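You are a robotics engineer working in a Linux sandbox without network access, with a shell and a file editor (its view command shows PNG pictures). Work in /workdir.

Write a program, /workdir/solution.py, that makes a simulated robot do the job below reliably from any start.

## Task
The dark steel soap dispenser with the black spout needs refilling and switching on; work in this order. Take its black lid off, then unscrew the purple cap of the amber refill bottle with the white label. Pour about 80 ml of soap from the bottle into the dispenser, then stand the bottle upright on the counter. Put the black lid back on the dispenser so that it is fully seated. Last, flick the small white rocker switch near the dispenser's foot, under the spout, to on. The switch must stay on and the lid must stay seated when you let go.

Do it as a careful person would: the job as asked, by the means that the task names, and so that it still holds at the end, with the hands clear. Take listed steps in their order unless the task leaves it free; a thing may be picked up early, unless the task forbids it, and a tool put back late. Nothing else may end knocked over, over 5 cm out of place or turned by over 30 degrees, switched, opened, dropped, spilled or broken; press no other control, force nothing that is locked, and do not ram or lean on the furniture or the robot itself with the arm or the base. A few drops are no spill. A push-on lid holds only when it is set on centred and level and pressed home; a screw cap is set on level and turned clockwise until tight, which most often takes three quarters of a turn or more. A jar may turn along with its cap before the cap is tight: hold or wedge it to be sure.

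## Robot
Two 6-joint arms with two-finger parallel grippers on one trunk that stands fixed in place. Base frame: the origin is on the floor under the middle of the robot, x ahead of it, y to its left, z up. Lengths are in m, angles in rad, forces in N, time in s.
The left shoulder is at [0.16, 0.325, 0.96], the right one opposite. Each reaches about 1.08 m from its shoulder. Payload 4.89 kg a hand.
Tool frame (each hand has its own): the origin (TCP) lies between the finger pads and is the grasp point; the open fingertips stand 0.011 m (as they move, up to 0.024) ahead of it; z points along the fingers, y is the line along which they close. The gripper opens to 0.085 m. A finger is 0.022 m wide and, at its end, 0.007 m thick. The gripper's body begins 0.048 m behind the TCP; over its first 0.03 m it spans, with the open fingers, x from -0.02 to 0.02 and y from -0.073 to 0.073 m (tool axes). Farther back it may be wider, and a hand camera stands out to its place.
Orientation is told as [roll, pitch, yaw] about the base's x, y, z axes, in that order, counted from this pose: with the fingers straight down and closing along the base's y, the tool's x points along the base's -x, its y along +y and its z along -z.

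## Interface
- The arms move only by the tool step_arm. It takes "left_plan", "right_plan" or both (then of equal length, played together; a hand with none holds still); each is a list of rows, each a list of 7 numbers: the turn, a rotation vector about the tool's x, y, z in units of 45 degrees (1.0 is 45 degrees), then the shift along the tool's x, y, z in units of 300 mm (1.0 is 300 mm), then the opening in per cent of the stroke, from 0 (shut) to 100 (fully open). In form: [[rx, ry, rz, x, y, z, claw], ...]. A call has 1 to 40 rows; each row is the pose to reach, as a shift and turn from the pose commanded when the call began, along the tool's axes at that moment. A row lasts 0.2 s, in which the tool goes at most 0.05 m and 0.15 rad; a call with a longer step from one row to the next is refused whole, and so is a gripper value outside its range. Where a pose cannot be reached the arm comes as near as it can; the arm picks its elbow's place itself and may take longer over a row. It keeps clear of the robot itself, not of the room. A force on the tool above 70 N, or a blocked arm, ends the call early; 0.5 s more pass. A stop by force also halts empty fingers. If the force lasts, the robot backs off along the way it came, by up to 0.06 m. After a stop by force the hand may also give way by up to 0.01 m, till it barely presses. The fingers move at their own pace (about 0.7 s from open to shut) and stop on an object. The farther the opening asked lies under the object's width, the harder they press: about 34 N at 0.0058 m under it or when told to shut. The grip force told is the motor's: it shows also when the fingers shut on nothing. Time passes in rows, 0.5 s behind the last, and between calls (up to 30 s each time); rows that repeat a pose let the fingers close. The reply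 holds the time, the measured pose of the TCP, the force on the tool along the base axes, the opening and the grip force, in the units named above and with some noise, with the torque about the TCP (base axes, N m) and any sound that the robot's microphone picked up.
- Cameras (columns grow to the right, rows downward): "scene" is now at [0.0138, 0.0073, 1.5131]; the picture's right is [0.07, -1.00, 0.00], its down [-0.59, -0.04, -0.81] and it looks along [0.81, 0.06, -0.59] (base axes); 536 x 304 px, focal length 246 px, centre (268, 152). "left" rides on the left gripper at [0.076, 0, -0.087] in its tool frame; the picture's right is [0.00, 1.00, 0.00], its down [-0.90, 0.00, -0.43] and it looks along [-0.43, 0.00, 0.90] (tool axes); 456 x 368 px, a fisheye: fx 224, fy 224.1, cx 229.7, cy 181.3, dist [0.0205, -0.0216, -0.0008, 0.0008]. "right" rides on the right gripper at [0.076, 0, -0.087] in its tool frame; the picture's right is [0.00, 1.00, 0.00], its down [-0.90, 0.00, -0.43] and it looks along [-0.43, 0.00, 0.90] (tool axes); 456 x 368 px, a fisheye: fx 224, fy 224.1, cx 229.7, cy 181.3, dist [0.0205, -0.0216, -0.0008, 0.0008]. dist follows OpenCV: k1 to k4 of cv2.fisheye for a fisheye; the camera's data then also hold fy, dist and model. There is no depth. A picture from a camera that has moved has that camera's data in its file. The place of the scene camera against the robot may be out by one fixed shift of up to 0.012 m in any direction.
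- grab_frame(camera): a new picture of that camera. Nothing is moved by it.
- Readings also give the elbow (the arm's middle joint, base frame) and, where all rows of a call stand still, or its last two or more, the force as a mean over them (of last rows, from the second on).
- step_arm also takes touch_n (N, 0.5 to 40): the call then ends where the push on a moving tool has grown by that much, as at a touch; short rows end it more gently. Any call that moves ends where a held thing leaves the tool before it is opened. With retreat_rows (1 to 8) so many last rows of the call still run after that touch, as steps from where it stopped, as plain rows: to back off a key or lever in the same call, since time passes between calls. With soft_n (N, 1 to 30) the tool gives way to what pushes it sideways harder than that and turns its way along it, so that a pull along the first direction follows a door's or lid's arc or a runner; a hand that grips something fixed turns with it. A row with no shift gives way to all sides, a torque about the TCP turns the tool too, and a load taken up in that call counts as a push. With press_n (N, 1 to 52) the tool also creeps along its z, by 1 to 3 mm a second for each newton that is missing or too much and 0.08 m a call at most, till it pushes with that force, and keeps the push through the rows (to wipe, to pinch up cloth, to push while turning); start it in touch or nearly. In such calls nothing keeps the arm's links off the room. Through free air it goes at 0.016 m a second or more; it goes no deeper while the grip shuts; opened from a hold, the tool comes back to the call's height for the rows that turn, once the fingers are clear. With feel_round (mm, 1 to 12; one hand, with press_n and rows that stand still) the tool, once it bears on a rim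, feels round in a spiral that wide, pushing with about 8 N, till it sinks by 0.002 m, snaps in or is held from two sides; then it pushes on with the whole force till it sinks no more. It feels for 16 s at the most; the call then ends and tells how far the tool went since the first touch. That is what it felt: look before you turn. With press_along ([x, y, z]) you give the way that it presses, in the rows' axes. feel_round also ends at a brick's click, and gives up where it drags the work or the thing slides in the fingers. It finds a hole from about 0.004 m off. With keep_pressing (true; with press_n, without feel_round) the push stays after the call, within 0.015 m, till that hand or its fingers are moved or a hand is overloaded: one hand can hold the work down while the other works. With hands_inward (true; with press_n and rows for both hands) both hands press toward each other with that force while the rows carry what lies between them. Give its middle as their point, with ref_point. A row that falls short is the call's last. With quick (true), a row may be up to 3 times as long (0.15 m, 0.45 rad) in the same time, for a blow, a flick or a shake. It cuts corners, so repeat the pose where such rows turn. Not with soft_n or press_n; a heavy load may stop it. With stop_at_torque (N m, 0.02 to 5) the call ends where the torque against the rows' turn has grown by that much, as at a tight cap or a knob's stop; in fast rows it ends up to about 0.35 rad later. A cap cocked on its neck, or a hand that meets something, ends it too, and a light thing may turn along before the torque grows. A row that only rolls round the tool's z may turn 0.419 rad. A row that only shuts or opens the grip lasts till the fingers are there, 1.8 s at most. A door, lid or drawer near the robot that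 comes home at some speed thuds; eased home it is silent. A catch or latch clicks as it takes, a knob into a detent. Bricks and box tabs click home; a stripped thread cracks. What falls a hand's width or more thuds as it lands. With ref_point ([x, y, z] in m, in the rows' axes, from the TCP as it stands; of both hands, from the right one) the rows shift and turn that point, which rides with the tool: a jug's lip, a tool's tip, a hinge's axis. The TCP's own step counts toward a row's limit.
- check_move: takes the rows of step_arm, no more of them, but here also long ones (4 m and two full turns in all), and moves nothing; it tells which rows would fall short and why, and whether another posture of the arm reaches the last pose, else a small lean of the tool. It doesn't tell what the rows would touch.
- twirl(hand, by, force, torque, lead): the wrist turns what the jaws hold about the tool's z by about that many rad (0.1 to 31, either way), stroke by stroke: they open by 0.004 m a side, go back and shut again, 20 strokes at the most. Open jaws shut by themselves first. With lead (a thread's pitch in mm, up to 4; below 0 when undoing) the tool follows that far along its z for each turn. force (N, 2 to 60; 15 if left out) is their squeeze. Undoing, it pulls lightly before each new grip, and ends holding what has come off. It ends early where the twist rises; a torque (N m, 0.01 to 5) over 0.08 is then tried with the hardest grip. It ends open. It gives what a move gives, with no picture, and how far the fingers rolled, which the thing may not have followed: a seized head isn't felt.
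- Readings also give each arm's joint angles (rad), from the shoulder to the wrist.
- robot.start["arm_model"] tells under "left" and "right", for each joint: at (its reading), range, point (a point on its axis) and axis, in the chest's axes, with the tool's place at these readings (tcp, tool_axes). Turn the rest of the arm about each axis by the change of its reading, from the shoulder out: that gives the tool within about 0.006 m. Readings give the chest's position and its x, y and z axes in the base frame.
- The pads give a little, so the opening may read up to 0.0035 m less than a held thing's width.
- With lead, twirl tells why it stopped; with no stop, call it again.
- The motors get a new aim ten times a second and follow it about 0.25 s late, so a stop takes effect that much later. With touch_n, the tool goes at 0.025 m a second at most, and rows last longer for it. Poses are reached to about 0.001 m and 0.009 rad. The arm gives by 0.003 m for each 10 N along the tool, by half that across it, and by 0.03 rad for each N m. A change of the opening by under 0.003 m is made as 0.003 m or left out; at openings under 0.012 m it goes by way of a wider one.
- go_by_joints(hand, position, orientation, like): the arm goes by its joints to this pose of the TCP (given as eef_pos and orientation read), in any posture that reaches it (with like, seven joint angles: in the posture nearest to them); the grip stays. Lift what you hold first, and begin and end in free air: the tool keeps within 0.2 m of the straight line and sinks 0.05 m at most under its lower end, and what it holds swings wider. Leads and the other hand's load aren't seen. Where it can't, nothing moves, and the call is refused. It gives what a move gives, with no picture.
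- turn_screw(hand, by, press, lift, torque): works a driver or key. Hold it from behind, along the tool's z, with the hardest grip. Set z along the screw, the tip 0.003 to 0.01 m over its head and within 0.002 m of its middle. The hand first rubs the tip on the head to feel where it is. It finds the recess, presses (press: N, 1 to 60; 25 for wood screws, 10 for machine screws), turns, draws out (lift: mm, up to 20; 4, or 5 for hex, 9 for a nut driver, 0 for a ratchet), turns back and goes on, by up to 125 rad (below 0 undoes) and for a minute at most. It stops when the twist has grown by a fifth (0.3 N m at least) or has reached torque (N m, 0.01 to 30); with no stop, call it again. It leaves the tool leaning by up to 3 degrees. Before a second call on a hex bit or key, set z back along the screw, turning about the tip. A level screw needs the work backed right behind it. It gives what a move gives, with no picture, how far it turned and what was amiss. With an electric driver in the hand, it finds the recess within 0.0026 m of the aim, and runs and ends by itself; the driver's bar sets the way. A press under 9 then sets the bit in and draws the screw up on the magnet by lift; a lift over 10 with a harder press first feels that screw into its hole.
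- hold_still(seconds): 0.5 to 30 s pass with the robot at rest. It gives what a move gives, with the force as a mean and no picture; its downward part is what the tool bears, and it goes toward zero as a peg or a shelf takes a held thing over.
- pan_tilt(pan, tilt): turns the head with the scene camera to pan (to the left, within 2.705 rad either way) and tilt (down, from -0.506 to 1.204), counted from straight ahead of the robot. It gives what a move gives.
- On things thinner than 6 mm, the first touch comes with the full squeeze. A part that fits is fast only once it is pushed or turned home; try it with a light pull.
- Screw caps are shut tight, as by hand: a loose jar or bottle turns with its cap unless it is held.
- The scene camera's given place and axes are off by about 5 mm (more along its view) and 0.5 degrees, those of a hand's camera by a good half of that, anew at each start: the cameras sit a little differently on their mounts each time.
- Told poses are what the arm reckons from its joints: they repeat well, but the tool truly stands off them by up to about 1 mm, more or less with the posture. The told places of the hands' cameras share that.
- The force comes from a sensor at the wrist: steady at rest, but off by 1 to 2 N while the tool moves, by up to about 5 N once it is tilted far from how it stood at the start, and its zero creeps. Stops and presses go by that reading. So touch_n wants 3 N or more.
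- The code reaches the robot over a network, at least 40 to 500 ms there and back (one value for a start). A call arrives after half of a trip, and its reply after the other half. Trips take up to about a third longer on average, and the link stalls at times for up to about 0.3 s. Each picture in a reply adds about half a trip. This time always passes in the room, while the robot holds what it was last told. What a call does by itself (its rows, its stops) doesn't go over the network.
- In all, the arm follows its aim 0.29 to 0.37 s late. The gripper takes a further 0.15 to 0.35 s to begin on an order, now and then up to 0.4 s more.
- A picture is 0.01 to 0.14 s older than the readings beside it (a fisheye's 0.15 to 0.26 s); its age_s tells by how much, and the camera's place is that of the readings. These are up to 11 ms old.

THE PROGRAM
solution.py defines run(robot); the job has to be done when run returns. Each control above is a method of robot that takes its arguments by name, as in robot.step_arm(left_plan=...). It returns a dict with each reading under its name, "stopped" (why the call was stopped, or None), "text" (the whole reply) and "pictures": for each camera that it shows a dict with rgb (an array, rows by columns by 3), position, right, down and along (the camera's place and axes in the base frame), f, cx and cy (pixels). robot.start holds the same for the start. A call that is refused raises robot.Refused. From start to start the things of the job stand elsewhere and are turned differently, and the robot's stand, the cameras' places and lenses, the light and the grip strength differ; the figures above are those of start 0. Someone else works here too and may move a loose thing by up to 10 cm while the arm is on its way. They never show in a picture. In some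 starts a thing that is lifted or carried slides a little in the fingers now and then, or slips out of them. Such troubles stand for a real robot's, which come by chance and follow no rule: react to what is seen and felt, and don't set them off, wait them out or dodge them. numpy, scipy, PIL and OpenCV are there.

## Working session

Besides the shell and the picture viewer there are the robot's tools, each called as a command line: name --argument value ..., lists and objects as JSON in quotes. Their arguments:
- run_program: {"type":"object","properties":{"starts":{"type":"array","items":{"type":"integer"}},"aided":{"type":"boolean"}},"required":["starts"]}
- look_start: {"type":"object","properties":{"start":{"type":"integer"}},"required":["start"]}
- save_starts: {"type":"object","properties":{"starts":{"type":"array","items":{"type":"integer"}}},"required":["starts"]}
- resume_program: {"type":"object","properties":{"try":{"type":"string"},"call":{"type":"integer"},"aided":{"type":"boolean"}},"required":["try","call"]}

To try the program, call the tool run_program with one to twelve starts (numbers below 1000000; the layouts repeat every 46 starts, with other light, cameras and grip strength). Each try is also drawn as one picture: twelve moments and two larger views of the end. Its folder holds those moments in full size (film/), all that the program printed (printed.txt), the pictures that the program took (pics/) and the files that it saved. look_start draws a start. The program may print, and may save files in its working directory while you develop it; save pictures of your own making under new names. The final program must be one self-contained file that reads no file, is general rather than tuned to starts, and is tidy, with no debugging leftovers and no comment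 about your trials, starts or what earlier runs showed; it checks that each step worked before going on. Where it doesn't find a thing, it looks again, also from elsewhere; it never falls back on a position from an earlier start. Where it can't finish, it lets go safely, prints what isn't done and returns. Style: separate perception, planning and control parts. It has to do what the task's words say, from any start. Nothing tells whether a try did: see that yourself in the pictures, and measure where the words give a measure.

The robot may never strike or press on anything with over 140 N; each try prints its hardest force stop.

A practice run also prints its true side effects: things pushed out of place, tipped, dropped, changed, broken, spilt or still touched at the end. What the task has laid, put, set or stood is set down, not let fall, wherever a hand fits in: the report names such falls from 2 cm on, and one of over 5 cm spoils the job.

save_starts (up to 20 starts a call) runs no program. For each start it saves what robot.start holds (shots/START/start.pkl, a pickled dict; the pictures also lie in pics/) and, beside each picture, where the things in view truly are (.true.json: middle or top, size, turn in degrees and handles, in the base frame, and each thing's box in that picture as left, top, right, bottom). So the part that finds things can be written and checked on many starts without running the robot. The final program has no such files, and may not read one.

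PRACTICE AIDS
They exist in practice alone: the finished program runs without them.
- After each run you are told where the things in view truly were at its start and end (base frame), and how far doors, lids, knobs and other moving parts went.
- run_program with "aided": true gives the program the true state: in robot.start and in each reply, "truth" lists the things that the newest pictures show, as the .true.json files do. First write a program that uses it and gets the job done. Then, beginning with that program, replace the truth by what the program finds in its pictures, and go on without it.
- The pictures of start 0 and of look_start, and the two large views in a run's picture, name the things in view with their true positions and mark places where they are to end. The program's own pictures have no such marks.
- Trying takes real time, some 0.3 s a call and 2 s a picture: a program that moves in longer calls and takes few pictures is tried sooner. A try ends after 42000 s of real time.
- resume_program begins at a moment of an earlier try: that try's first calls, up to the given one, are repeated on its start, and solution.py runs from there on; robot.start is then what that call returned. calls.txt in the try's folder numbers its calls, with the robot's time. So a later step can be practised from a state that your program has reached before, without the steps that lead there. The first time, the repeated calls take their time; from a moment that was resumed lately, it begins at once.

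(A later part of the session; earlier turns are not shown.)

View /workdir/dev/m175.png

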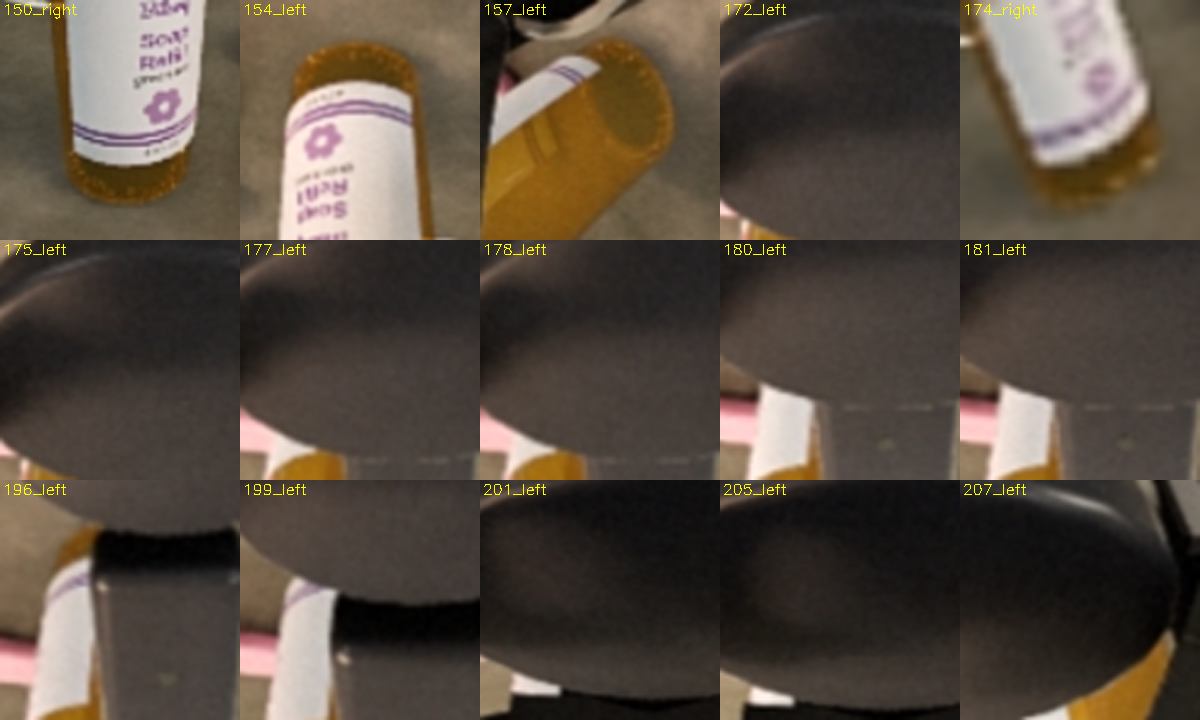

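run_program --starts '[230139,419111,35748,920053,56774,715542]'

```text
start 230139: the program ran to its end; ended at 396 s after 205 calls; force stops 0; side effects: none; picture: runs/046_start230139/film.png
truly, at the start (base frame, m): sensor soap dispenser middle [0.812, 0.047, 0.961], turned 5.0 degrees; soap refill bottle middle [0.736, -0.115, 0.974], turned -24.0 degrees; counter top [1.03, -0.38, 0.875], turned -180.0 degrees; dispenser lid middle [0.809, 0.084, 1.032], turned 5.0 degrees; bottle cap middle [0.736, -0.115, 1.068], turned -24.0 degrees
truly, at the end (base frame, m): sensor soap dispenser middle [0.813, 0.05, 0.961], turned 6.0 degrees; soap refill bottle middle [0.775, -0.175, 0.974], turned -29.0 degrees; counter top [1.03, -0.38, 0.875], turned -180.0 degrees; dispenser lid middle [0.809, 0.088, 1.032], turned 7.0 degrees; bottle cap middle [0.709, 0.347, 0.883], turned -77.0 degrees; water jug middle [0.832, 0.428, 0.945], turned 20.0 degrees
truly, parts that move: care chest top drawer slides from 0 (shut) to 360 (open) mm: 0 at the start, 0 to 0 on the way, 0 at the end; dispenser switch turns from -9 (shut) to 9 (open) degrees: -9 at the start, -9 to 9 on the way, 9 at the end; care chest middle drawer slides from 0 (shut) to 360 (open) mm: 0 at the start, 0 to 0 on the way, 0 at the end; roller switch turns from -9 (shut) to 9 (open) degrees: -9 at the start, -9 to -9 on the way, -9 at the end; hair dryer switch slides from 0 (shut) to 22 (open) mm: 0 at the start, 0 to 0 on the way, 0 at the end; makeup chest top drawer slides from 0 (shut) to 360 (open) mm: 0 at the start, 0 to 0 on the way, 0 at the end; makeup chest middle drawer slides from 0 (shut) to 360 (open) mm: 0 at the start, 0 to 0 on the way, 0 at the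 end; flosser dial turns from 0 (shut) to 160 (open) degrees: 0 at the start, 0 to 0 on the way, 0 at the end

start 419111: the program ran to its end; ended at 436 s after 199 calls; force stops 0; side effects: none; picture: runs/046_start419111/film.png
truly, at the start (base frame, m): sensor soap dispenser middle [0.843, 0.248, 0.961], turned -32.0 degrees; soap refill bottle middle [0.783, -0.023, 0.974], turned -174.0 degrees; counter top [1.03, -0.33, 0.875], turned 180.0 degrees
truly, at the end (base frame, m): sensor soap dispenser middle [0.843, 0.249, 0.961], turned -33.0 degrees; soap refill bottle middle [0.822, -0.025, 0.974], turned -175.0 degrees; counter top [1.03, -0.33, 0.875], turned 180.0 degrees; dispenser lid middle [0.863, 0.281, 1.032], turned -32.0 degrees; bottle cap middle [0.712, 0.196, 0.883], turned 81.0 degrees; water jug middle [0.832, 0.478, 0.945], turned 20.0 degrees
truly, parts that move: care chest top drawer slides from 0 (shut) to 360 (open) mm: 0 at the start, 0 to 0 on the way, 0 at the end; flosser dial turns from 0 (shut) to 160 (open) degrees: 0 at the start, 0 to 0 on the way, 0 at the end; hair dryer switch slides from 0 (shut) to 22 (open) mm: 0 at the start, 0 to 0 on the way, 0 at the end; care chest middle drawer slides from 0 (shut) to 360 (open) mm: 0 at the start, 0 to 0 on the way, 0 at the end; dispenser switch turns from -9 (shut) to 9 (open) degrees: -9 at the start, -9 to 9 on the way, 9 at the end; jet button slides from 0 (shut) to 3 (open) mm: -0 at the start, -0 to -0 on the way, -0 at the end; makeup chest top drawer slides from 0 (shut) to 360 (open) mm: 0 at the start, 0 to 0 on the way, 0 at the end; roller switch turns from -9 (shut) to 9 (open) degrees: -9 at the start, -9 to -9 on the way, -9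 at the end

start 35748: the program ran to its end; ended at 460 s after 204 calls; force stops 0; side effects: none; picture: runs/046_start35748/film.png
truly, at the start (base frame, m): sensor soap dispenser middle [0.854, 0.026, 0.961], turned 32.0 degrees; soap refill bottle middle [0.701, -0.107, 0.974], turned -4.0 degrees; counter top [1.03, -0.33, 0.875], turned -180.0 degrees; bottle cap middle [0.701, -0.107, 1.068], turned -4.0 degrees
truly, at the end (base frame, m): sensor soap dispenser middle [0.854, 0.029, 0.961], turned 33.0 degrees; soap refill bottle middle [0.92, -0.228, 0.974], turned -29.0 degrees; counter top [1.03, -0.33, 0.875], turned -180.0 degrees; bottle cap middle [0.714, 0.32, 0.883], turned -23.0 degrees; dispenser lid middle [0.833, 0.06, 1.032], turned 31.0 degrees; water jug middle [0.832, 0.478, 0.945], turned 20.0 degrees
truly, parts that move: makeup chest top drawer slides from 0 (shut) to 360 (open) mm: 0 at the start, 0 to 0 on the way, 0 at the end; roller switch turns from -9 (shut) to 9 (open) degrees: -9 at the start, -9 to -9 on the way, -9 at the end; care chest top drawer slides from 0 (shut) to 360 (open) mm: 0 at the start, 0 to 0 on the way, 0 at the end; cleaner button slides from 0 (shut) to 3 (open) mm: -0 at the start, -0 to -0 on the way, -0 at the end; dispenser switch turns from -9 (shut) to 9 (open) degrees: -9 at the start, -9 to 9 on the way, 9 at the end; makeup chest middle drawer slides from 0 (shut) to 360 (open) mm: 0 at the start, 0 to 0 on the way, 0 at the end; care chest middle drawer slides from 0 (shut) to 360 (open) mm: 0 at the start, 0 to 0 on the way, 0 at the end; hair dryer switch slides from 0 (shut) to 22 (open) mm: 0 at the start, 0 to 0 on the way, 0 at the end

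start 920053: the program ran to its end; ended at 366 s after 203 calls; force stops 0; side effects: none; picture: runs/046_start920053/film.png
truly, at the start (base frame, m): sensor soap dispenser middle [0.667, 0.189, 0.961], turned -109.0 degrees; soap refill bottle middle [0.819, -0.258, 0.974], turned -134.0 degrees; dispenser lid middle [0.703, 0.176, 1.032], turned -109.0 degrees
truly, at the end (base frame, m): sensor soap dispenser middle [0.673, 0.188, 0.961], turned -110.0 degrees; soap refill bottle middle [0.82, -0.257, 0.974], turned -129.0 degrees; counter top [0.98, -0.33, 0.875], turned -180.0 degrees; dispenser lid middle [0.708, 0.175, 1.032], turned -111.0 degrees; water jug middle [0.782, 0.478, 0.945], turned 20.0 degrees
truly, parts that move: dispenser switch turns from -9 (shut) to 9 (open) degrees: -9 at the start, -9 to 9 on the way, 9 at the end; care chest top drawer slides from 0 (shut) to 360 (open) mm: 0 at the start, 0 to 0 on the way, 0 at the end; care chest middle drawer slides from 0 (shut) to 360 (open) mm: 0 at the start, 0 to 0 on the way, 0 at the end; flosser dial turns from 0 (shut) to 160 (open) degrees: 0 at the start, 0 to 0 on the way, 0 at the end; makeup chest top drawer slides from 0 (shut) to 360 (open) mm: 0 at the start, 0 to 0 on the way, 0 at the end; makeup chest middle drawer slides from 0 (shut) to 360 (open) mm: 0 at the start, 0 to 0 on the way, 0 at the end; cleaner button slides from 0 (shut) to 3 (open) mm: -0 at the start, -0 to -0 on the way, -0 at the end; roller switch turns from -9 (shut) to 9 (open) degrees: -9 at the start, -9 to -9 on the way, -9 at the end

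start 56774: the program ran to its end; ended at 419 s after 215 calls; force stops 0; side effects: none; picture: runs/046_start56774/film.png
truly, at the start (base frame, m): sensor soap dispenser middle [0.882, 0.229, 0.961], turned -16.0 degrees; soap refill bottle middle [0.897, -0.245, 0.974], turned 163.0 degrees; counter top [1.08, -0.33, 0.875], turned -180.0 degrees
truly, at the end (base frame, m): sensor soap dispenser middle [0.881, 0.229, 0.961], turned -16.0 degrees; soap refill bottle middle [0.895, -0.246, 0.974], turned 163.0 degrees; counter top [1.08, -0.33, 0.875], turned -180.0 degrees; dispenser lid middle [0.891, 0.265, 1.032], turned -16.0 degrees; water jug middle [0.882, 0.478, 0.945], turned 20.0 degrees
truly, parts that move: care chest top drawer slides from 0 (shut) to 360 (open) mm: 0 at the start, 0 to 0 on the way, 0 at the end; jet button slides from 0 (shut) to 3 (open) mm: -0 at the start, -0 to -0 on the way, -0 at the end; flosser dial turns from 0 (shut) to 160 (open) degrees: 0 at the start, 0 to 0 on the way, 0 at the end; hair dryer switch slides from 0 (shut) to 22 (open) mm: 0 at the start, 0 to 0 on the way, 0 at the end; care chest middle drawer slides from 0 (shut) to 360 (open) mm: 0 at the start, 0 to 0 on the way, 0 at the end; dispenser switch turns from -9 (shut) to 9 (open) degrees: -9 at the start, -9 to 9 on the way, 9 at the end; makeup chest top drawer slides from 0 (shut) to 360 (open) mm: 0 at the start, 0 to 0 on the way, 0 at the end; makeup chest middle drawer slides from 0 (shut) to 360 (open) mm: 0 at the start, 0 to 0 on the way, 0 at the end

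start 715542: the program ran to its end; ended at 356 s after 185 calls; force stops 0; side effects: none; picture: runs/046_start715542/film.png
truly, at the start (base frame, m): sensor soap dispenser middle [0.899, 0.144, 0.961], turned 53.0 degrees; soap refill bottle middle [0.76, -0.254, 0.974], turned 169.0 degrees; counter top [1.08, -0.33, 0.875], turned 180.0 degrees; bottle cap middle [0.76, -0.254, 1.068], turned 169.0 degrees
truly, at the end (base frame, m): sensor soap dispenser middle [0.898, 0.144, 0.961], turned 53.0 degrees; soap refill bottle middle [0.758, -0.414, 0.974], turned 156.0 degrees; counter top [1.08, -0.33, 0.875], turned 180.0 degrees; dispenser lid middle [0.868, 0.167, 1.032], turned 52.0 degrees; bottle cap middle [0.764, 0.17, 0.883], turned 78.0 degrees; water jug middle [0.882, 0.478, 0.945], turned 20.0 degrees
truly, parts that move: care chest top drawer slides from 0 (shut) to 360 (open) mm: 0 at the start, 0 to 0 on the way, 0 at the end; care chest middle drawer slides from 0 (shut) to 360 (open) mm: 0 at the start, 0 to 0 on the way, 0 at the end; flosser dial turns from 0 (shut) to 160 (open) degrees: 0 at the start, 0 to 0 on the way, 0 at the end; roller switch turns from -9 (shut) to 9 (open) degrees: -9 at the start, -9 to -9 on the way, -9 at the end; hair dryer switch slides from 0 (shut) to 22 (open) mm: 0 at the start, 0 to 0 on the way, 0 at the end; makeup chest top drawer slides from 0 (shut) to 360 (open) mm: 0 at the start, 0 to 0 on the way, 0 at the end; makeup chest middle drawer slides from 0 (shut) to 360 (open) mm: 0 at the start, 0 to 0 on the way, 0 at the end; dispenser switch turns from -9 (shut) to 9 (open) degrees: -9 at the start, -9 to 9 on the way, 9 at the end
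```

run_program --starts '[138013,276014,414017,552018,690021,828022]'

```text
start 138013: the program ran to its end; ended at 467 s after 268 calls; force stops 0; side effects: none; picture: runs/047_start138013/film.png
truly, at the start (base frame, m): sensor soap dispenser middle [0.764, 0.203, 0.961], turned 136.0 degrees; soap refill bottle middle [0.815, 0.001, 0.974], turned -30.0 degrees; counter top [1.03, -0.33, 0.875], turned -180.0 degrees; dispenser lid middle [0.738, 0.176, 1.032], turned 136.0 degrees
truly, at the end (base frame, m): sensor soap dispenser middle [0.759, 0.207, 0.961], turned 145.0 degrees; soap refill bottle middle [0.815, 0.002, 0.974], turned -143.0 degrees; counter top [1.03, -0.33, 0.875], turned -180.0 degrees; dispenser lid middle [0.737, 0.176, 1.032], turned 143.0 degrees; water jug middle [0.832, 0.478, 0.945], turned 20.0 degrees
truly, parts that move: care chest top drawer slides from 0 (shut) to 360 (open) mm: 0 at the start, 0 to 0 on the way, 0 at the end; care chest middle drawer slides from 0 (shut) to 360 (open) mm: 0 at the start, 0 to 0 on the way, 0 at the end; flosser dial turns from 0 (shut) to 160 (open) degrees: 0 at the start, 0 to 0 on the way, 0 at the end; dispenser switch turns from -9 (shut) to 9 (open) degrees: -9 at the start, -9 to 9 on the way, 9 at the end; jet button slides from 0 (shut) to 3 (open) mm: -0 at the start, -0 to -0 on the way, -0 at the end; makeup chest top drawer slides from 0 (shut) to 360 (open) mm: 0 at the start, 0 to 0 on the way, 0 at the end; roller switch turns from -9 (shut) to 9 (open) degrees: -9 at the start, -9 to -9 on the way, -9 at the end; makeup chest middle drawer slides from 0 (shut) to 360 (open) mm: 0 at the start, 0 to 0 on the way, 0 at the end

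start 276014: the program ran to its end; ended at 351 s after 180 calls; force stops 0; side effects: none; picture: runs/047_start276014/film.png
truly, at the start (base frame, m): sensor soap dispenser middle [0.81, 0.156, 0.961], turned -10.0 degrees; soap refill bottle middle [0.731, -0.314, 0.974], turned 160.0 degrees; counter top [1.03, -0.33, 0.875], turned 180.0 degrees; bottle cap middle [0.731, -0.314, 1.068], turned 160.0 degrees
truly, at the end (base frame, m): sensor soap dispenser middle [0.81, 0.157, 0.961], turned -10.0 degrees; soap refill bottle middle [0.734, -0.315, 0.974], turned 161.0 degrees; counter top [1.03, -0.33, 0.875], turned 180.0 degrees; dispenser lid middle [0.817, 0.194, 1.032], turned -12.0 degrees; water jug middle [0.832, 0.478, 0.945], turned 20.0 degrees; bottle cap middle [0.706, 0.153, 0.883], turned 73.0 degrees
truly, parts that move: care chest top drawer slides from 0 (shut) to 360 (open) mm: 0 at the start, 0 to 0 on the way, 0 at the end; care chest middle drawer slides from 0 (shut) to 360 (open) mm: 0 at the start, 0 to 0 on the way, 0 at the end; dispenser switch turns from -9 (shut) to 9 (open) degrees: -9 at the start, -9 to 9 on the way, 9 at the end; hair dryer switch slides from 0 (shut) to 22 (open) mm: 0 at the start, 0 to 0 on the way, 0 at the end; flosser dial turns from 0 (shut) to 160 (open) degrees: 0 at the start, 0 to 0 on the way, 0 at the end; makeup chest top drawer slides from 0 (shut) to 360 (open) mm: 0 at the start, 0 to 0 on the way, 0 at the end; makeup chest middle drawer slides from 0 (shut) to 360 (open) mm: 0 at the start, 0 to 0 on the way, 0 at the end; roller switch turns from -9 (shut) to 9 (open) degrees: -9 at the start, -9 to -9 on the way, -9 at the end

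start 414017: the program ran to its end; ended at 338 s after 179 calls; force stops 0; side effects: none; picture: runs/047_start414017/film.png
truly, at the start (base frame, m): sensor soap dispenser middle [0.75, 0.16, 0.961], turned -80.0 degrees; soap refill bottle middle [0.793, -0.378, 0.974], turned 159.0 degrees; counter top [1.03, -0.38, 0.875], turned 180.0 degrees
truly, at the end (base frame, m): sensor soap dispenser middle [0.752, 0.16, 0.961], turned -81.0 degrees; soap refill bottle middle [0.794, -0.376, 0.974], turned 159.0 degrees; counter top [1.03, -0.38, 0.875], turned 180.0 degrees; dispenser lid middle [0.789, 0.166, 1.032], turned -81.0 degrees; water jug middle [0.832, 0.428, 0.945], turned 20.0 degrees; bottle cap middle [0.708, 0.53, 0.883], turned 77.0 degrees
truly, parts that move: care chest top drawer slides from 0 (shut) to 360 (open) mm: 0 at the start, 0 to 0 on the way, 0 at the end; care chest middle drawer slides from 0 (shut) to 360 (open) mm: 0 at the start, 0 to 0 on the way, 0 at the end; dispenser switch turns from -9 (shut) to 9 (open) degrees: -9 at the start, -9 to 9 on the way, 9 at the end; hair dryer switch slides from 0 (shut) to 22 (open) mm: 0 at the start, 0 to 0 on the way, 0 at the end; flosser dial turns from 0 (shut) to 160 (open) degrees: 0 at the start, 0 to 0 on the way, 0 at the end; makeup chest top drawer slides from 0 (shut) to 360 (open) mm: 0 at the start, 0 to 0 on the way, 0 at the end; makeup chest middle drawer slides from 0 (shut) to 360 (open) mm: 0 at the start, 0 to 0 on the way, 0 at the end; roller switch turns from -9 (shut) to 9 (open) degrees: -9 at the start, -9 to -9 on the way, -9 at the end

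start 552018: the program ran to its end; ended at 368 s after 193 calls; force stops 0; side effects: none; picture: runs/047_start552018/film.png
truly, at the start (base frame, m): sensor soap dispenser middle [0.77, 0.215, 0.961], turned 135.0 degrees; soap refill bottle middle [0.831, -0.355, 0.974], turned 179.0 degrees; counter top [1.03, -0.33, 0.875], turned -180.0 degrees
truly, at the end (base frame, m): sensor soap dispenser middle [0.771, 0.218, 0.961], turned 135.0 degrees; soap refill bottle middle [0.828, -0.354, 0.974], turned 176.0 degrees; counter top [1.03, -0.33, 0.875], turned -180.0 degrees; dispenser lid middle [0.744, 0.192, 1.032], turned 133.0 degrees; water jug middle [0.832, 0.478, 0.945], turned 20.0 degrees
truly, parts that move: care chest top drawer slides from 0 (shut) to 360 (open) mm: 0 at the start, 0 to 0 on the way, 0 at the end; care chest middle drawer slides from 0 (shut) to 360 (open) mm: 0 at the start, 0 to 0 on the way, 0 at the end; flosser dial turns from 0 (shut) to 160 (open) degrees: 0 at the start, 0 to 0 on the way, 0 at the end; dispenser switch turns from -9 (shut) to 9 (open) degrees: -9 at the start, -9 to 9 on the way, 9 at the end; jet button slides from 0 (shut) to 3 (open) mm: -0 at the start, -0 to -0 on the way, -0 at the end; makeup chest top drawer slides from 0 (shut) to 360 (open) mm: 0 at the start, 0 to 0 on the way, 0 at the end; makeup chest middle drawer slides from 0 (shut) to 360 (open) mm: 0 at the start, 0 to 0 on the way, 0 at the end; roller switch turns from -9 (shut) to 9 (open) degrees: -9 at the start, -9 to -9 on the way, -9 at the end

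start 690021: the program ran to its end; ended at 385 s after 199 calls; force stops 0; side effects: none; picture: runs/047_start690021/film.png
truly, at the start (base frame, m): sensor soap dispenser middle [0.833, -0.003, 0.961], turned 20.0 degrees; soap refill bottle middle [0.711, -0.088, 0.974], turned 23.0 degrees; counter top [1.03, -0.33, 0.875], turned -180.0 degrees; bottle cap middle [0.711, -0.088, 1.068], turned 23.0 degrees; dispenser lid middle [0.82, 0.032, 1.032], turned 20.0 degrees
truly, at the end (base frame, m): sensor soap dispenser middle [0.833, -0.001, 0.961], turned 20.0 degrees; soap refill bottle middle [0.85, -0.228, 0.974], turned 9.0 degrees; counter top [1.03, -0.33, 0.875], turned -180.0 degrees; water jug middle [0.832, 0.478, 0.945], turned 20.0 degrees; bottle cap middle [0.789, 0.273, 0.883], turned 4.0 degrees; dispenser lid middle [0.82, 0.034, 1.032], turned 18.0 degrees
truly, parts that move: makeup chest top drawer slides from 0 (shut) to 360 (open) mm: 0 at the start, 0 to 0 on the way, 0 at the end; roller switch turns from -9 (shut) to 9 (open) degrees: -9 at the start, -9 to -9 on the way, -9 at the end; care chest top drawer slides from 0 (shut) to 360 (open) mm: 0 at the start, 0 to 0 on the way, 0 at the end; makeup chest middle drawer slides from 0 (shut) to 360 (open) mm: 0 at the start, 0 to 0 on the way, 0 at the end; dispenser switch turns from -9 (shut) to 9 (open) degrees: -9 at the start, -9 to 9 on the way, 9 at the end; care chest middle drawer slides from 0 (shut) to 360 (open) mm: 0 at the start, 0 to 0 on the way, 0 at the end; hair dryer switch slides from 0 (shut) to 22 (open) mm: 0 at the start, 0 to 0 on the way, 0 at the end; flosser dial turns from 0 (shut) to 160 (open) degrees: 0 at the start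, 0 to 0 on the way, 0 at the end

start 828022: the program ran to its end; ended at 384 s after 187 calls; force stops 0; side effects: none; picture: runs/047_start828022/film.png
truly, at the start (base frame, m): sensor soap dispenser middle [0.802, 0.155, 0.961], turned 28.0 degrees; soap refill bottle middle [0.791, -0.137, 0.974], turned 66.0 degrees; counter top [1.03, -0.33, 0.875], turned -180.0 degrees; dispenser lid middle [0.785, 0.188, 1.032], turned 28.0 degrees
truly, at the end (base frame, m): sensor soap dispenser middle [0.802, 0.158, 0.961], turned 28.0 degrees; soap refill bottle middle [0.832, -0.119, 0.974], turned 66.0 degrees; counter top [1.03, -0.33, 0.875], turned -180.0 degrees; dispenser lid middle [0.785, 0.191, 1.032], turned 29.0 degrees; water jug middle [0.832, 0.478, 0.945], turned 20.0 degrees
truly, parts that move: care chest top drawer slides from 0 (shut) to 360 (open) mm: 0 at the start, 0 to 0 on the way, 0 at the end; care chest middle drawer slides from 0 (shut) to 360 (open) mm: 0 at the start, 0 to 0 on the way, 0 at the end; dispenser switch turns from -9 (shut) to 9 (open) degrees: -9 at the start, -9 to 9 on the way, 9 at the end; hair dryer switch slides from 0 (shut) to 22 (open) mm: 0 at the start, 0 to 0 on the way, 0 at the end; flosser dial turns from 0 (shut) to 160 (open) degrees: 0 at the start, 0 to 0 on the way, 0 at the end; jet button slides from 0 (shut) to 3 (open) mm: -0 at the start, -0 to -0 on the way, -0 at the end; makeup chest top drawer slides from 0 (shut) to 360 (open) mm: 0 at the start, 0 to 0 on the way, 0 at the end; makeup chest middle drawer slides from 0 (shut) to 360 (open) mm: 0 at the start, 0 to 0 on the way, 0 at the end
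```

```bash
cd /workdir/runs; cat 046_*/printed.txt 047_*/printed.txt; awk '{printf "%s:%s:%s ", $1,$2,substr($4,1,2)}' 047_start138013/calls.txt; echo; ls 047_start138013/pics | grep png | tr '\n' ' ' | sed 's/.png//g;s/_left/L/g;s/_right/R/g;s/_scene/S/g'
```

```text
1:1.2:pa 2:4.0:st 3:7.3:go 4:10.2:st 5:10.3:gr 6:13.4:st 7:13.4:gr 8:15.7:st 9:15.8:gr 10:18.0:st 11:18.1:gr 12:18.3:gr 13:29.5:st 14:29.5:gr 15:31.2:st 16:31.3:gr 17:34.4:st 18:34.5:gr 19:37.7:st 20:37.7:gr 21:39.1:st 22:41.8:st 23:44.5:st 24:44.6:gr 25:46.2:st 26:46.2:gr 27:48.7:st 28:48.7:gr 29:51.2:st 30:51.2:gr 31:52.6:st 32:54.7:st 33:60.5:st 34:61.9:st 35:61.9:gr 36:62.3:gr 37:62.8:gr 38:69.6:st 39:69.7:gr 40:72.5:st 41:74.5:st 42:76.5:st 43:76.5:gr 44:78.7:st 45:81.0:st 46:84.0:st 47:86.2:st 48:86.2:gr 49:88.3:st 50:88.3:gr 51:90.9:st 52:91.0:gr 53:95.0:st 54:99.2:st 55:99.2:gr 56:101.9:st 57:101.9:gr 58:104.1:st 59:104.2:gr 60:107.0:st 61:107.0:gr 62:110.6:st 63:113.8:st 64:113.9:gr 65:115.5:st 66:115.5:gr 67:118.7:st 68:118.8:gr 69:122.0:st 70:122.0:gr 71:123.4:st 72:125.4:st 73:127.0:st 74:127.0:gr 75:129.9:st 76:130.0:gr 77:132.9:st 78:134.6:st 79:137.0:st 80:138.9:st 81:139.0:gr 82:141.0:st 83:141.0:gr 84:143.6:st 85:143.7:gr 86:147.9:st 87:151.2:st 88:151.3:gr 89:153.5:st 90:153.6:gr 91:156.4:st 92:156.4:gr 93:159.8:st 94:163.2:st 95:163.3:gr 96:164.8:st 97:164.9:gr 98:168.1:st 99:168.2:gr 100:171.4:st 101:171.4:gr 102:172.8:st 103:175.2:st 104:176.8:st 105:176.9:gr 106:179.7:st 107:179.7:gr 108:182.6:st 109:184.4:st 110:186.8:st 111:188.7:st 112:188.8:gr 113:190.7:st 114:190.8:gr 115:192.8:st 116:192.8:gr 117:195.9:st 118:196.0:gr 119:199.2:st 120:199.2:gr 121:200.6:st 122:203.0:st 123:205.6:st 124:205.7:gr 125:207.2:st 126:207.3:gr 127:209.3:st 128:209.3:gr 129:211.3:st 130:211.4:gr 131:212.8:st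 132:237.7:tw 133:239.1:st 134:241.3:st 135:241.3:gr 136:241.5:gr 137:244.4:gr 138:249.7:st 139:249.8:gr 140:252.5:st 141:254.6:st 142:256.6:st 143:263.2:st 144:263.2:gr 145:265.1:st 146:265.1:gr 147:267.6:st 148:267.7:gr 149:268.0:gr 150:272.4:st 151:272.5:gr 152:272.8:gr 153:275.6:st 154:275.7:gr 155:276.1:gr 156:279.3:st 157:291.9:ho 158:295.4:st 159:297.5:ho 160:302.4:st 161:302.6:gr 162:304.9:st 163:305.0:gr 164:307.9:st 165:310.0:st 166:312.4:st 167:314.4:st 168:315.8:st 169:315.9:gr 170:317.9:st 171:317.9:gr 172:320.5:st 173:320.6:gr 174:324.6:st 175:328.8:st 176:328.8:gr 177:331.4:st 178:331.5:gr 179:335.3:st 180:337.9:st 181:338.0:gr 182:339.6:st 183:339.7:gr 184:342.2:st 185:342.2:gr 186:344.7:st 187:344.8:gr 188:346.1:st 189:348.1:st 190:349.7:st 191:349.8:gr 192:350.0:gr 193:355.6:st 194:355.6:gr 195:355.8:gr 196:355.9:gr 197:359.1:gr 198:360.5:st 199:360.6:gr 200:360.7:gr 201:360.8:gr 202:364.1:gr 203:365.7:st 204:365.8:gr 205:365.9:gr 206:367.5:st 207:368.6:st 208:371.5:st 209:373.0:st 210:374.4:st 211:375.5:st 212:377.1:st 213:378.2:st 214:380.6:st 215:382.5:st 216:384.0:st 217:384.1:gr 218:386.5:st 219:386.6:gr 220:389.0:st 221:389.1:gr 222:390.5:st 223:392.3:st 224:393.9:st 225:393.9:gr 226:397.2:st 227:397.2:gr 228:400.4:st 229:402.7:st 230:404.3:st 231:405.4:st 232:406.6:st 233:407.7:st 234:412.9:st 235:413.0:gr 236:414.4:st 237:414.5:gr 238:415.8:st 239:418.1:st 240:424.1:st 241:425.7:st 242:427.6:st 243:428.8:st 244:429.9:st 245:435.1:st 246:437.7:st 247:439.6:st 248:441.1:st 249:441.1:gr 250:443.6:st 251:443.6:gr 252:446.1:st 253:446.2:gr 254:447.6:st 255:449.3:st 256:450.9:st 257:450.9:gr 258:454.1:st 259:454.1:gr 260:455.7:st 261:455.8:gr 262:457.4:st 263:457.4:gr 264:460.5:st 265:462.2:st 266:464.2:st 267:464.2:gr 268:467.0:st 
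000L 000R 000S 006L 009L 011R 013R 014S 017R 019R 021R 024R 029L 031L 034L 036L 043L 044L 045L 048L 053L 059R 061R 064R 068L 070L 072L 075L 079R 081R 083R 086R 090R 093R 099R 101R 103R 107L 109L 112L 115R 118R 120R 122R 127R 129R 135R 137R 139R 141R 144R 148L 150L 152L 155L 161L 162L 163L 165L 171L 173R 176R 177L 179R 180L 182R 183L 190R 192R 199R 201R 203R 207L 209L 212L 214L 217L 219L 223L 224L 226L 227S 228R 229L 231L 232S 233R 234L 236L 237L 250L 252L 254L 258L 260L 269R 271R 284L 286L 288L 293L 295L 297L 299L 303L 
```

View /workdir/runs/047_start138013/film.png

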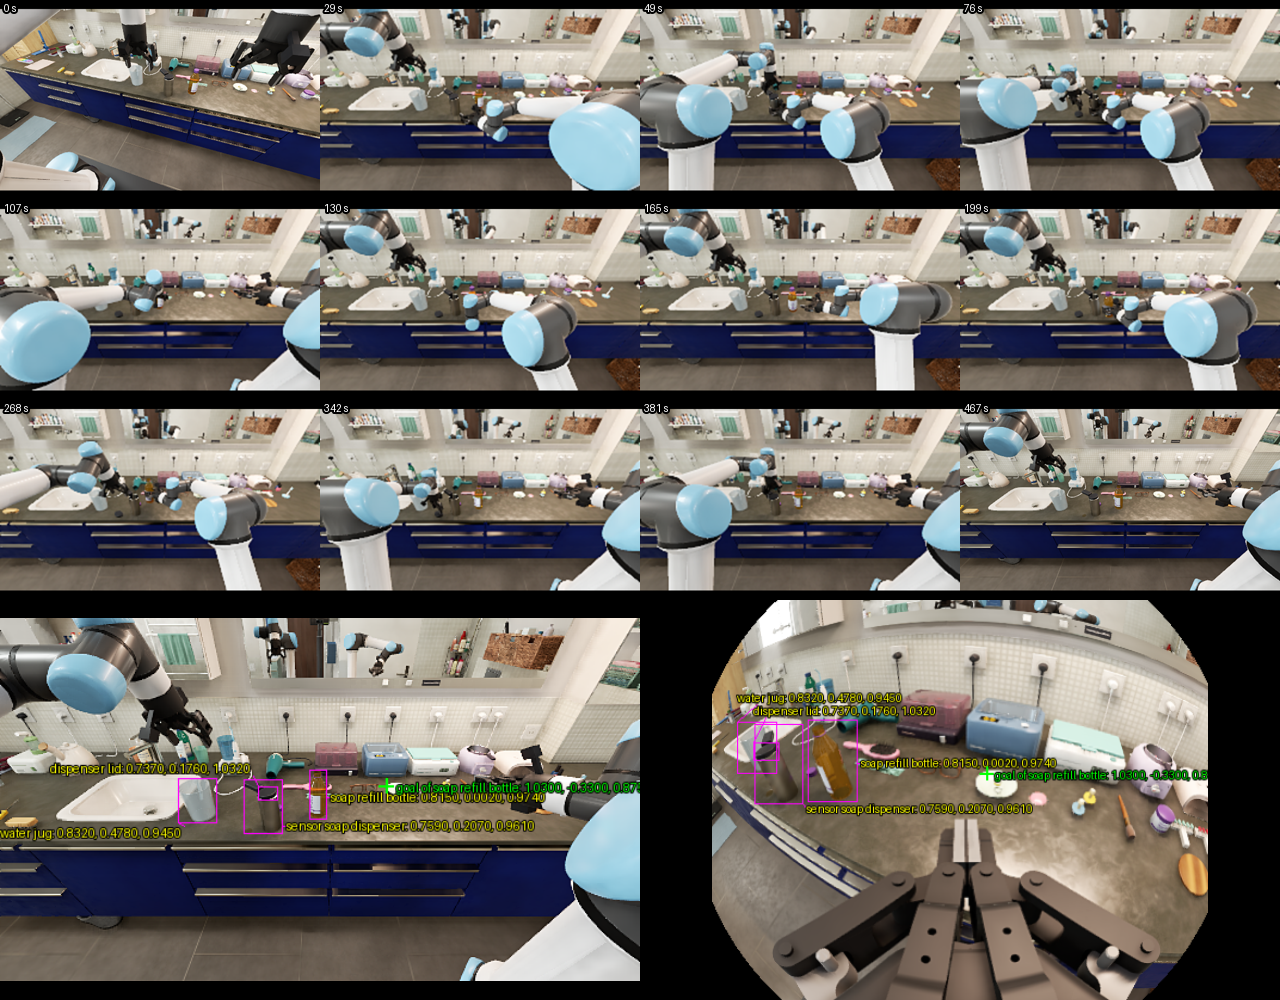

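run_program --starts '[92000,184002,322003,460004,598011,736015,874016,966023]'

```text
start 92000: the program ran to its end; ended at 332 s after 176 calls; force stops 0; side effects: none; picture: runs/048_start92000/film.png
truly, at the start (base frame, m): sensor soap dispenser middle [0.819, 0.034, 0.961], turned 40.0 degrees; soap refill bottle middle [0.745, -0.325, 0.974], turned 112.0 degrees; counter top [1.03, -0.33, 0.875], turned -180.0 degrees; bottle cap middle [0.745, -0.325, 1.068], turned 112.0 degrees
truly, at the end (base frame, m): sensor soap dispenser middle [0.82, 0.035, 0.961], turned 41.0 degrees; soap refill bottle middle [0.925, -0.266, 0.974], turned 115.0 degrees; counter top [1.03, -0.33, 0.875], turned -180.0 degrees; dispenser lid middle [0.795, 0.063, 1.032], turned 39.0 degrees; water jug middle [0.832, 0.478, 0.945], turned 20.0 degrees; bottle cap middle [0.794, 0.299, 0.883], turned 114.0 degrees
truly, parts that move: care chest top drawer slides from 0 (shut) to 360 (open) mm: 0 at the start, 0 to 0 on the way, 0 at the end; care chest middle drawer slides from 0 (shut) to 360 (open) mm: 0 at the start, 0 to 0 on the way, 0 at the end; roller switch turns from -9 (shut) to 9 (open) degrees: -9 at the start, -9 to -9 on the way, -9 at the end; hair dryer switch slides from 0 (shut) to 22 (open) mm: 0 at the start, 0 to 0 on the way, 0 at the end; makeup chest top drawer slides from 0 (shut) to 360 (open) mm: 0 at the start, 0 to 0 on the way, 0 at the end; makeup chest middle drawer slides from 0 (shut) to 360 (open) mm: 0 at the start, 0 to 0 on the way, 0 at the end; dispenser switch turns from -9 (shut) to 9 (open) degrees: -9 at the start, -9 to -8.9 on the way, -9 at the end; flosser dial turns from 0 (shut) to 160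 (open) degrees: 0 at the start, 0 to 0 on the way, 0 at the end

start 184002: the program ran to its end; ended at 415 s after 212 calls; force stops 0; side effects: none; picture: runs/048_start184002/film.png
truly, at the start (base frame, m): sensor soap dispenser middle [0.71, 0.143, 0.961], turned -73.0 degrees; soap refill bottle middle [0.674, -0.039, 0.974], turned 5.0 degrees; counter top [0.98, -0.38, 0.875], turned 180.0 degrees; bottle cap middle [0.674, -0.039, 1.068], turned 5.0 degrees; dispenser lid middle [0.746, 0.154, 1.032], turned -73.0 degrees
truly, at the end (base frame, m): sensor soap dispenser middle [0.713, 0.144, 0.961], turned -74.0 degrees; soap refill bottle middle [0.793, -0.039, 0.974], turned 1.0 degrees; counter top [0.98, -0.38, 0.875], turned 180.0 degrees; dispenser lid middle [0.749, 0.154, 1.032], turned -74.0 degrees; water jug middle [0.782, 0.428, 0.945], turned 20.0 degrees; bottle cap middle [0.657, 0.512, 0.883], turned -107.0 degrees; silver ring middle [0.916, -0.428, 0.882], turned 180.0 degrees
truly, parts that move: dispenser switch turns from -9 (shut) to 9 (open) degrees: -9 at the start, -9 to 9 on the way, 9 at the end; care chest top drawer slides from 0 (shut) to 360 (open) mm: 0 at the start, 0 to 0 on the way, 0 at the end; makeup chest top drawer slides from 0 (shut) to 360 (open) mm: 0 at the start, 0 to 0 on the way, 0 at the end; roller switch turns from -9 (shut) to 9 (open) degrees: -9 at the start, -9 to -9 on the way, -9 at the end; care chest middle drawer slides from 0 (shut) to 360 (open) mm: 0 at the start, 0 to 0 on the way, 0 at the end; hair dryer switch slides from 0 (shut) to 22 (open) mm: 0 at the start, 0 to 0 on the way, 0 at the end; flosser dial turns from 0 (shut) to 160 (open) degrees: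 0 at the start, 0 to 0 on the way, 0 at the end; makeup chest middle drawer slides from 0 (shut) to 360 (open) mm: 0 at the start, 0 to 0 on the way, 0 at the end

start 322003: the program ran to its end; ended at 371 s after 189 calls; force stops 0; side effects: none; picture: runs/048_start322003/film.png
truly, at the start (base frame, m): sensor soap dispenser middle [0.786, 0.146, 0.961], turned -47.0 degrees; soap refill bottle middle [0.899, -0.265, 0.974], turned 178.0 degrees; counter top [1.08, -0.38, 0.875], turned -180.0 degrees
truly, at the end (base frame, m): sensor soap dispenser middle [0.784, 0.148, 0.961], turned -49.0 degrees; soap refill bottle middle [0.898, -0.265, 0.974], turned 176.0 degrees; counter top [1.08, -0.38, 0.875], turned -180.0 degrees; dispenser lid middle [0.813, 0.172, 1.032], turned -45.0 degrees; bottle cap middle [0.747, 0.357, 0.883], turned 134.0 degrees; water jug middle [0.882, 0.428, 0.945], turned 20.0 degrees
truly, parts that move: care chest top drawer slides from 0 (shut) to 360 (open) mm: 0 at the start, 0 to 0 on the way, 0 at the end; care chest middle drawer slides from 0 (shut) to 360 (open) mm: 0 at the start, 0 to 0 on the way, 0 at the end; dispenser switch turns from -9 (shut) to 9 (open) degrees: -9 at the start, -9 to 9 on the way, 9 at the end; flosser dial turns from 0 (shut) to 160 (open) degrees: 0 at the start, 0 to 0 on the way, 0 at the end; makeup chest top drawer slides from 0 (shut) to 360 (open) mm: 0 at the start, 0 to 0 on the way, 0 at the end; makeup chest middle drawer slides from 0 (shut) to 360 (open) mm: 0 at the start, 0 to 0 on the way, 0 at the end; roller switch turns from -9 (shut) to 9 (open) degrees: -9 at the start, -9 to -9 on the way, -9 at the end; cleaner button slides from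 0 (shut) to 3 (open) mm: -0 at the start, -0 to -0 on the way, -0 at the end

start 460004: the program ran to its end; ended at 385 s after 201 calls; force stops 0; side effects: none; picture: runs/048_start460004/film.png
truly, at the start (base frame, m): sensor soap dispenser middle [0.828, 0.075, 0.961], turned -116.0 degrees; soap refill bottle middle [0.74, -0.281, 0.974], turned 176.0 degrees; counter top [0.98, -0.38, 0.875], turned -180.0 degrees
truly, at the end (base frame, m): sensor soap dispenser middle [0.822, 0.077, 0.961], turned -115.0 degrees; soap refill bottle middle [0.74, -0.281, 0.974], turned 177.0 degrees; counter top [0.98, -0.38, 0.875], turned -180.0 degrees; water jug middle [0.782, 0.428, 0.945], turned 20.0 degrees; dispenser lid middle [0.856, 0.061, 1.032], turned -119.0 degrees; silver ring middle [0.916, -0.428, 0.882], turned 180.0 degrees
truly, parts that move: care chest top drawer slides from 0 (shut) to 360 (open) mm: 0 at the start, 0 to 0 on the way, 0 at the end; roller set lid turns from 0 (shut) to 100 (open) degrees: -0 at the start, -0 to -0 on the way, -0 at the end; jet button slides from 0 (shut) to 3 (open) mm: -0 at the start, -0 to -0 on the way, -0 at the end; roller switch turns from -9 (shut) to 9 (open) degrees: -9 at the start, -9 to -9 on the way, -9 at the end; care chest middle drawer slides from 0 (shut) to 360 (open) mm: 0 at the start, 0 to 0 on the way, 0 at the end; dispenser switch turns from -9 (shut) to 9 (open) degrees: -9 at the start, -9 to 9 on the way, 9 at the end; flosser dial turns from 0 (shut) to 160 (open) degrees: 0 at the start, 0 to 0 on the way, 0 at the end; makeup chest top drawer slides from 0 (shut) to 360 (open) mm: 0 at the start, 0 to 0 on the way, 0 at the end

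start 598011: the program ran to its end; ended at 348 s after 186 calls; force stops 0; side effects: none; picture: runs/048_start598011/film.png
truly, at the start (base frame, m): sensor soap dispenser middle [0.794, 0.13, 0.961], turned -84.0 degrees; soap refill bottle middle [0.845, -0.215, 0.974], turned -154.0 degrees; counter top [1.03, -0.33, 0.875], turned -180.0 degrees
truly, at the end (base frame, m): sensor soap dispenser middle [0.797, 0.131, 0.961], turned -84.0 degrees; soap refill bottle middle [0.867, -0.215, 0.974], turned -154.0 degrees; counter top [1.03, -0.33, 0.875], turned -180.0 degrees; dispenser lid middle [0.834, 0.135, 1.032], turned -82.0 degrees; bottle cap middle [0.705, 0.405, 0.883], turned 158.0 degrees; water jug middle [0.832, 0.478, 0.945], turned 20.0 degrees
truly, parts that move: care chest top drawer slides from 0 (shut) to 360 (open) mm: 0 at the start, 0 to 0 on the way, 0 at the end; dispenser switch turns from -9 (shut) to 9 (open) degrees: -9 at the start, -9 to 9 on the way, 9 at the end; roller switch turns from -9 (shut) to 9 (open) degrees: -9 at the start, -9 to -9 on the way, -9 at the end; care chest middle drawer slides from 0 (shut) to 360 (open) mm: 0 at the start, 0 to 0 on the way, 0 at the end; hair dryer switch slides from 0 (shut) to 22 (open) mm: 0 at the start, 0 to 0 on the way, 0 at the end; makeup chest top drawer slides from 0 (shut) to 360 (open) mm: 0 at the start, 0 to 0 on the way, 0 at the end; makeup chest middle drawer slides from 0 (shut) to 360 (open) mm: 0 at the start, 0 to 0 on the way, 0 at the end; cleaner button slides from 0 (shut) to 3 (open) mm: -0 at the start, -0 to -0 on the way, -0 at the end

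start 736015: the program ran to its end; ended at 428 s after 236 calls; force stops 0; side effects: none; picture: runs/048_start736015/film.png
truly, at the start (base frame, m): sensor soap dispenser middle [0.832, 0.134, 0.961], turned -170.0 degrees; soap refill bottle middle [0.719, -0.389, 0.974], turned -133.0 degrees; counter top [1.03, -0.38, 0.875], turned 180.0 degrees; bottle cap middle [0.719, -0.389, 1.068], turned -133.0 degrees
truly, at the end (base frame, m): sensor soap dispenser middle [0.828, 0.133, 0.961], turned -168.0 degrees; soap refill bottle middle [0.718, -0.388, 0.974], turned 172.0 degrees; counter top [1.03, -0.38, 0.875], turned 180.0 degrees; dispenser lid middle [0.835, 0.096, 1.032], turned -176.0 degrees; water jug middle [0.832, 0.428, 0.945], turned 20.0 degrees
truly, parts that move: care chest top drawer slides from 0 (shut) to 360 (open) mm: 0 at the start, 0 to 0 on the way, 0 at the end; roller switch turns from -9 (shut) to 9 (open) degrees: -9 at the start, -9 to -9 on the way, -9 at the end; care chest middle drawer slides from 0 (shut) to 360 (open) mm: 0 at the start, 0 to 0 on the way, 0 at the end; hair dryer switch slides from 0 (shut) to 22 (open) mm: 0 at the start, 0 to 0 on the way, 0 at the end; jet button slides from 0 (shut) to 3 (open) mm: -0 at the start, -0 to -0 on the way, -0 at the end; dispenser switch turns from -9 (shut) to 9 (open) degrees: -9 at the start, -9 to 9 on the way, 9 at the end; flosser dial turns from 0 (shut) to 160 (open) degrees: 0 at the start, 0 to 0 on the way, 0 at the end; makeup chest top drawer slides from 0 (shut) to 360 (open) mm: 0 at the start, 0 to 0 on the way, 0 at the end

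start 874016: the program ran to its end; ended at 507 s after 257 calls; force stops 0; side effects: none; picture: runs/048_start874016/film.png
truly, at the start (base frame, m): sensor soap dispenser middle [0.708, 0.155, 0.961], turned -162.0 degrees; soap refill bottle middle [0.725, -0.108, 0.974], turned -115.0 degrees; counter top [0.98, -0.38, 0.875], turned 180.0 degrees; bottle cap middle [0.725, -0.108, 1.068], turned -115.0 degrees
truly, at the end (base frame, m): sensor soap dispenser middle [0.709, 0.153, 0.961], turned -161.0 degrees; soap refill bottle middle [0.722, -0.109, 0.974], turned -114.0 degrees; counter top [0.98, -0.38, 0.875], turned 180.0 degrees; dispenser lid middle [0.721, 0.118, 1.032], turned -163.0 degrees; water jug middle [0.782, 0.428, 0.945], turned 20.0 degrees; bottle cap middle [0.655, 0.528, 0.883], turned 139.0 degrees
truly, parts that move: care chest top drawer slides from 0 (shut) to 360 (open) mm: 0 at the start, 0 to 0 on the way, 0 at the end; care chest middle drawer slides from 0 (shut) to 360 (open) mm: 0 at the start, 0 to 0 on the way, 0 at the end; hair dryer switch slides from 0 (shut) to 22 (open) mm: 0 at the start, 0 to 0 on the way, 0 at the end; flosser dial turns from 0 (shut) to 160 (open) degrees: 0 at the start, 0 to 0 on the way, 0 at the end; jet button slides from 0 (shut) to 3 (open) mm: -0 at the start, -0 to -0 on the way, -0 at the end; dispenser switch turns from -9 (shut) to 9 (open) degrees: -9 at the start, -9 to 9 on the way, 9 at the end; makeup chest top drawer slides from 0 (shut) to 360 (open) mm: 0 at the start, 0 to 0 on the way, 0 at the end; makeup chest middle drawer slides from 0 (shut) to 360 (open) mm: 0 at the start, 0 to 0 on the way, 0 at the end

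start 966023: the program ran to its end; ended at 371 s after 199 calls; force stops 0; side effects: none; picture: runs/048_start966023/film.png
truly, at the start (base frame, m): sensor soap dispenser middle [0.866, 0.141, 0.961], turned 45.0 degrees; soap refill bottle middle [0.722, -0.021, 0.974], turned -13.0 degrees; counter top [1.03, -0.38, 0.875], turned 180.0 degrees; bottle cap middle [0.722, -0.021, 1.068], turned -13.0 degrees
truly, at the end (base frame, m): sensor soap dispenser middle [0.866, 0.143, 0.961], turned 45.0 degrees; soap refill bottle middle [0.904, -0.34, 0.974], turned -39.0 degrees; counter top [1.03, -0.38, 0.875], turned 180.0 degrees; dispenser lid middle [0.839, 0.169, 1.032], turned 43.0 degrees; water jug middle [0.832, 0.428, 0.945], turned 20.0 degrees; bottle cap middle [0.724, 0.143, 0.883], turned -33.0 degrees
truly, parts that move: care chest top drawer slides from 0 (shut) to 360 (open) mm: 0 at the start, 0 to 0 on the way, 0 at the end; makeup chest top drawer slides from 0 (shut) to 360 (open) mm: 0 at the start, 0 to 0 on the way, 0 at the end; care chest middle drawer slides from 0 (shut) to 360 (open) mm: 0 at the start, 0 to 0 on the way, 0 at the end; roller switch turns from -9 (shut) to 9 (open) degrees: -9 at the start, -9 to -9 on the way, -9 at the end; dispenser switch turns from -9 (shut) to 9 (open) degrees: -9 at the start, -9 to 9 on the way, 9 at the end; flosser dial turns from 0 (shut) to 160 (open) degrees: 0 at the start, 0 to 0 on the way, 0 at the end; jet button slides from 0 (shut) to 3 (open) mm: -0 at the start, -0 to -0 on the way, -0 at the end; hair dryer switch slides from 0 (shut) to 22 (open) mm: 0 at the start, 0 to 0 on the way, 0 at the end
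```

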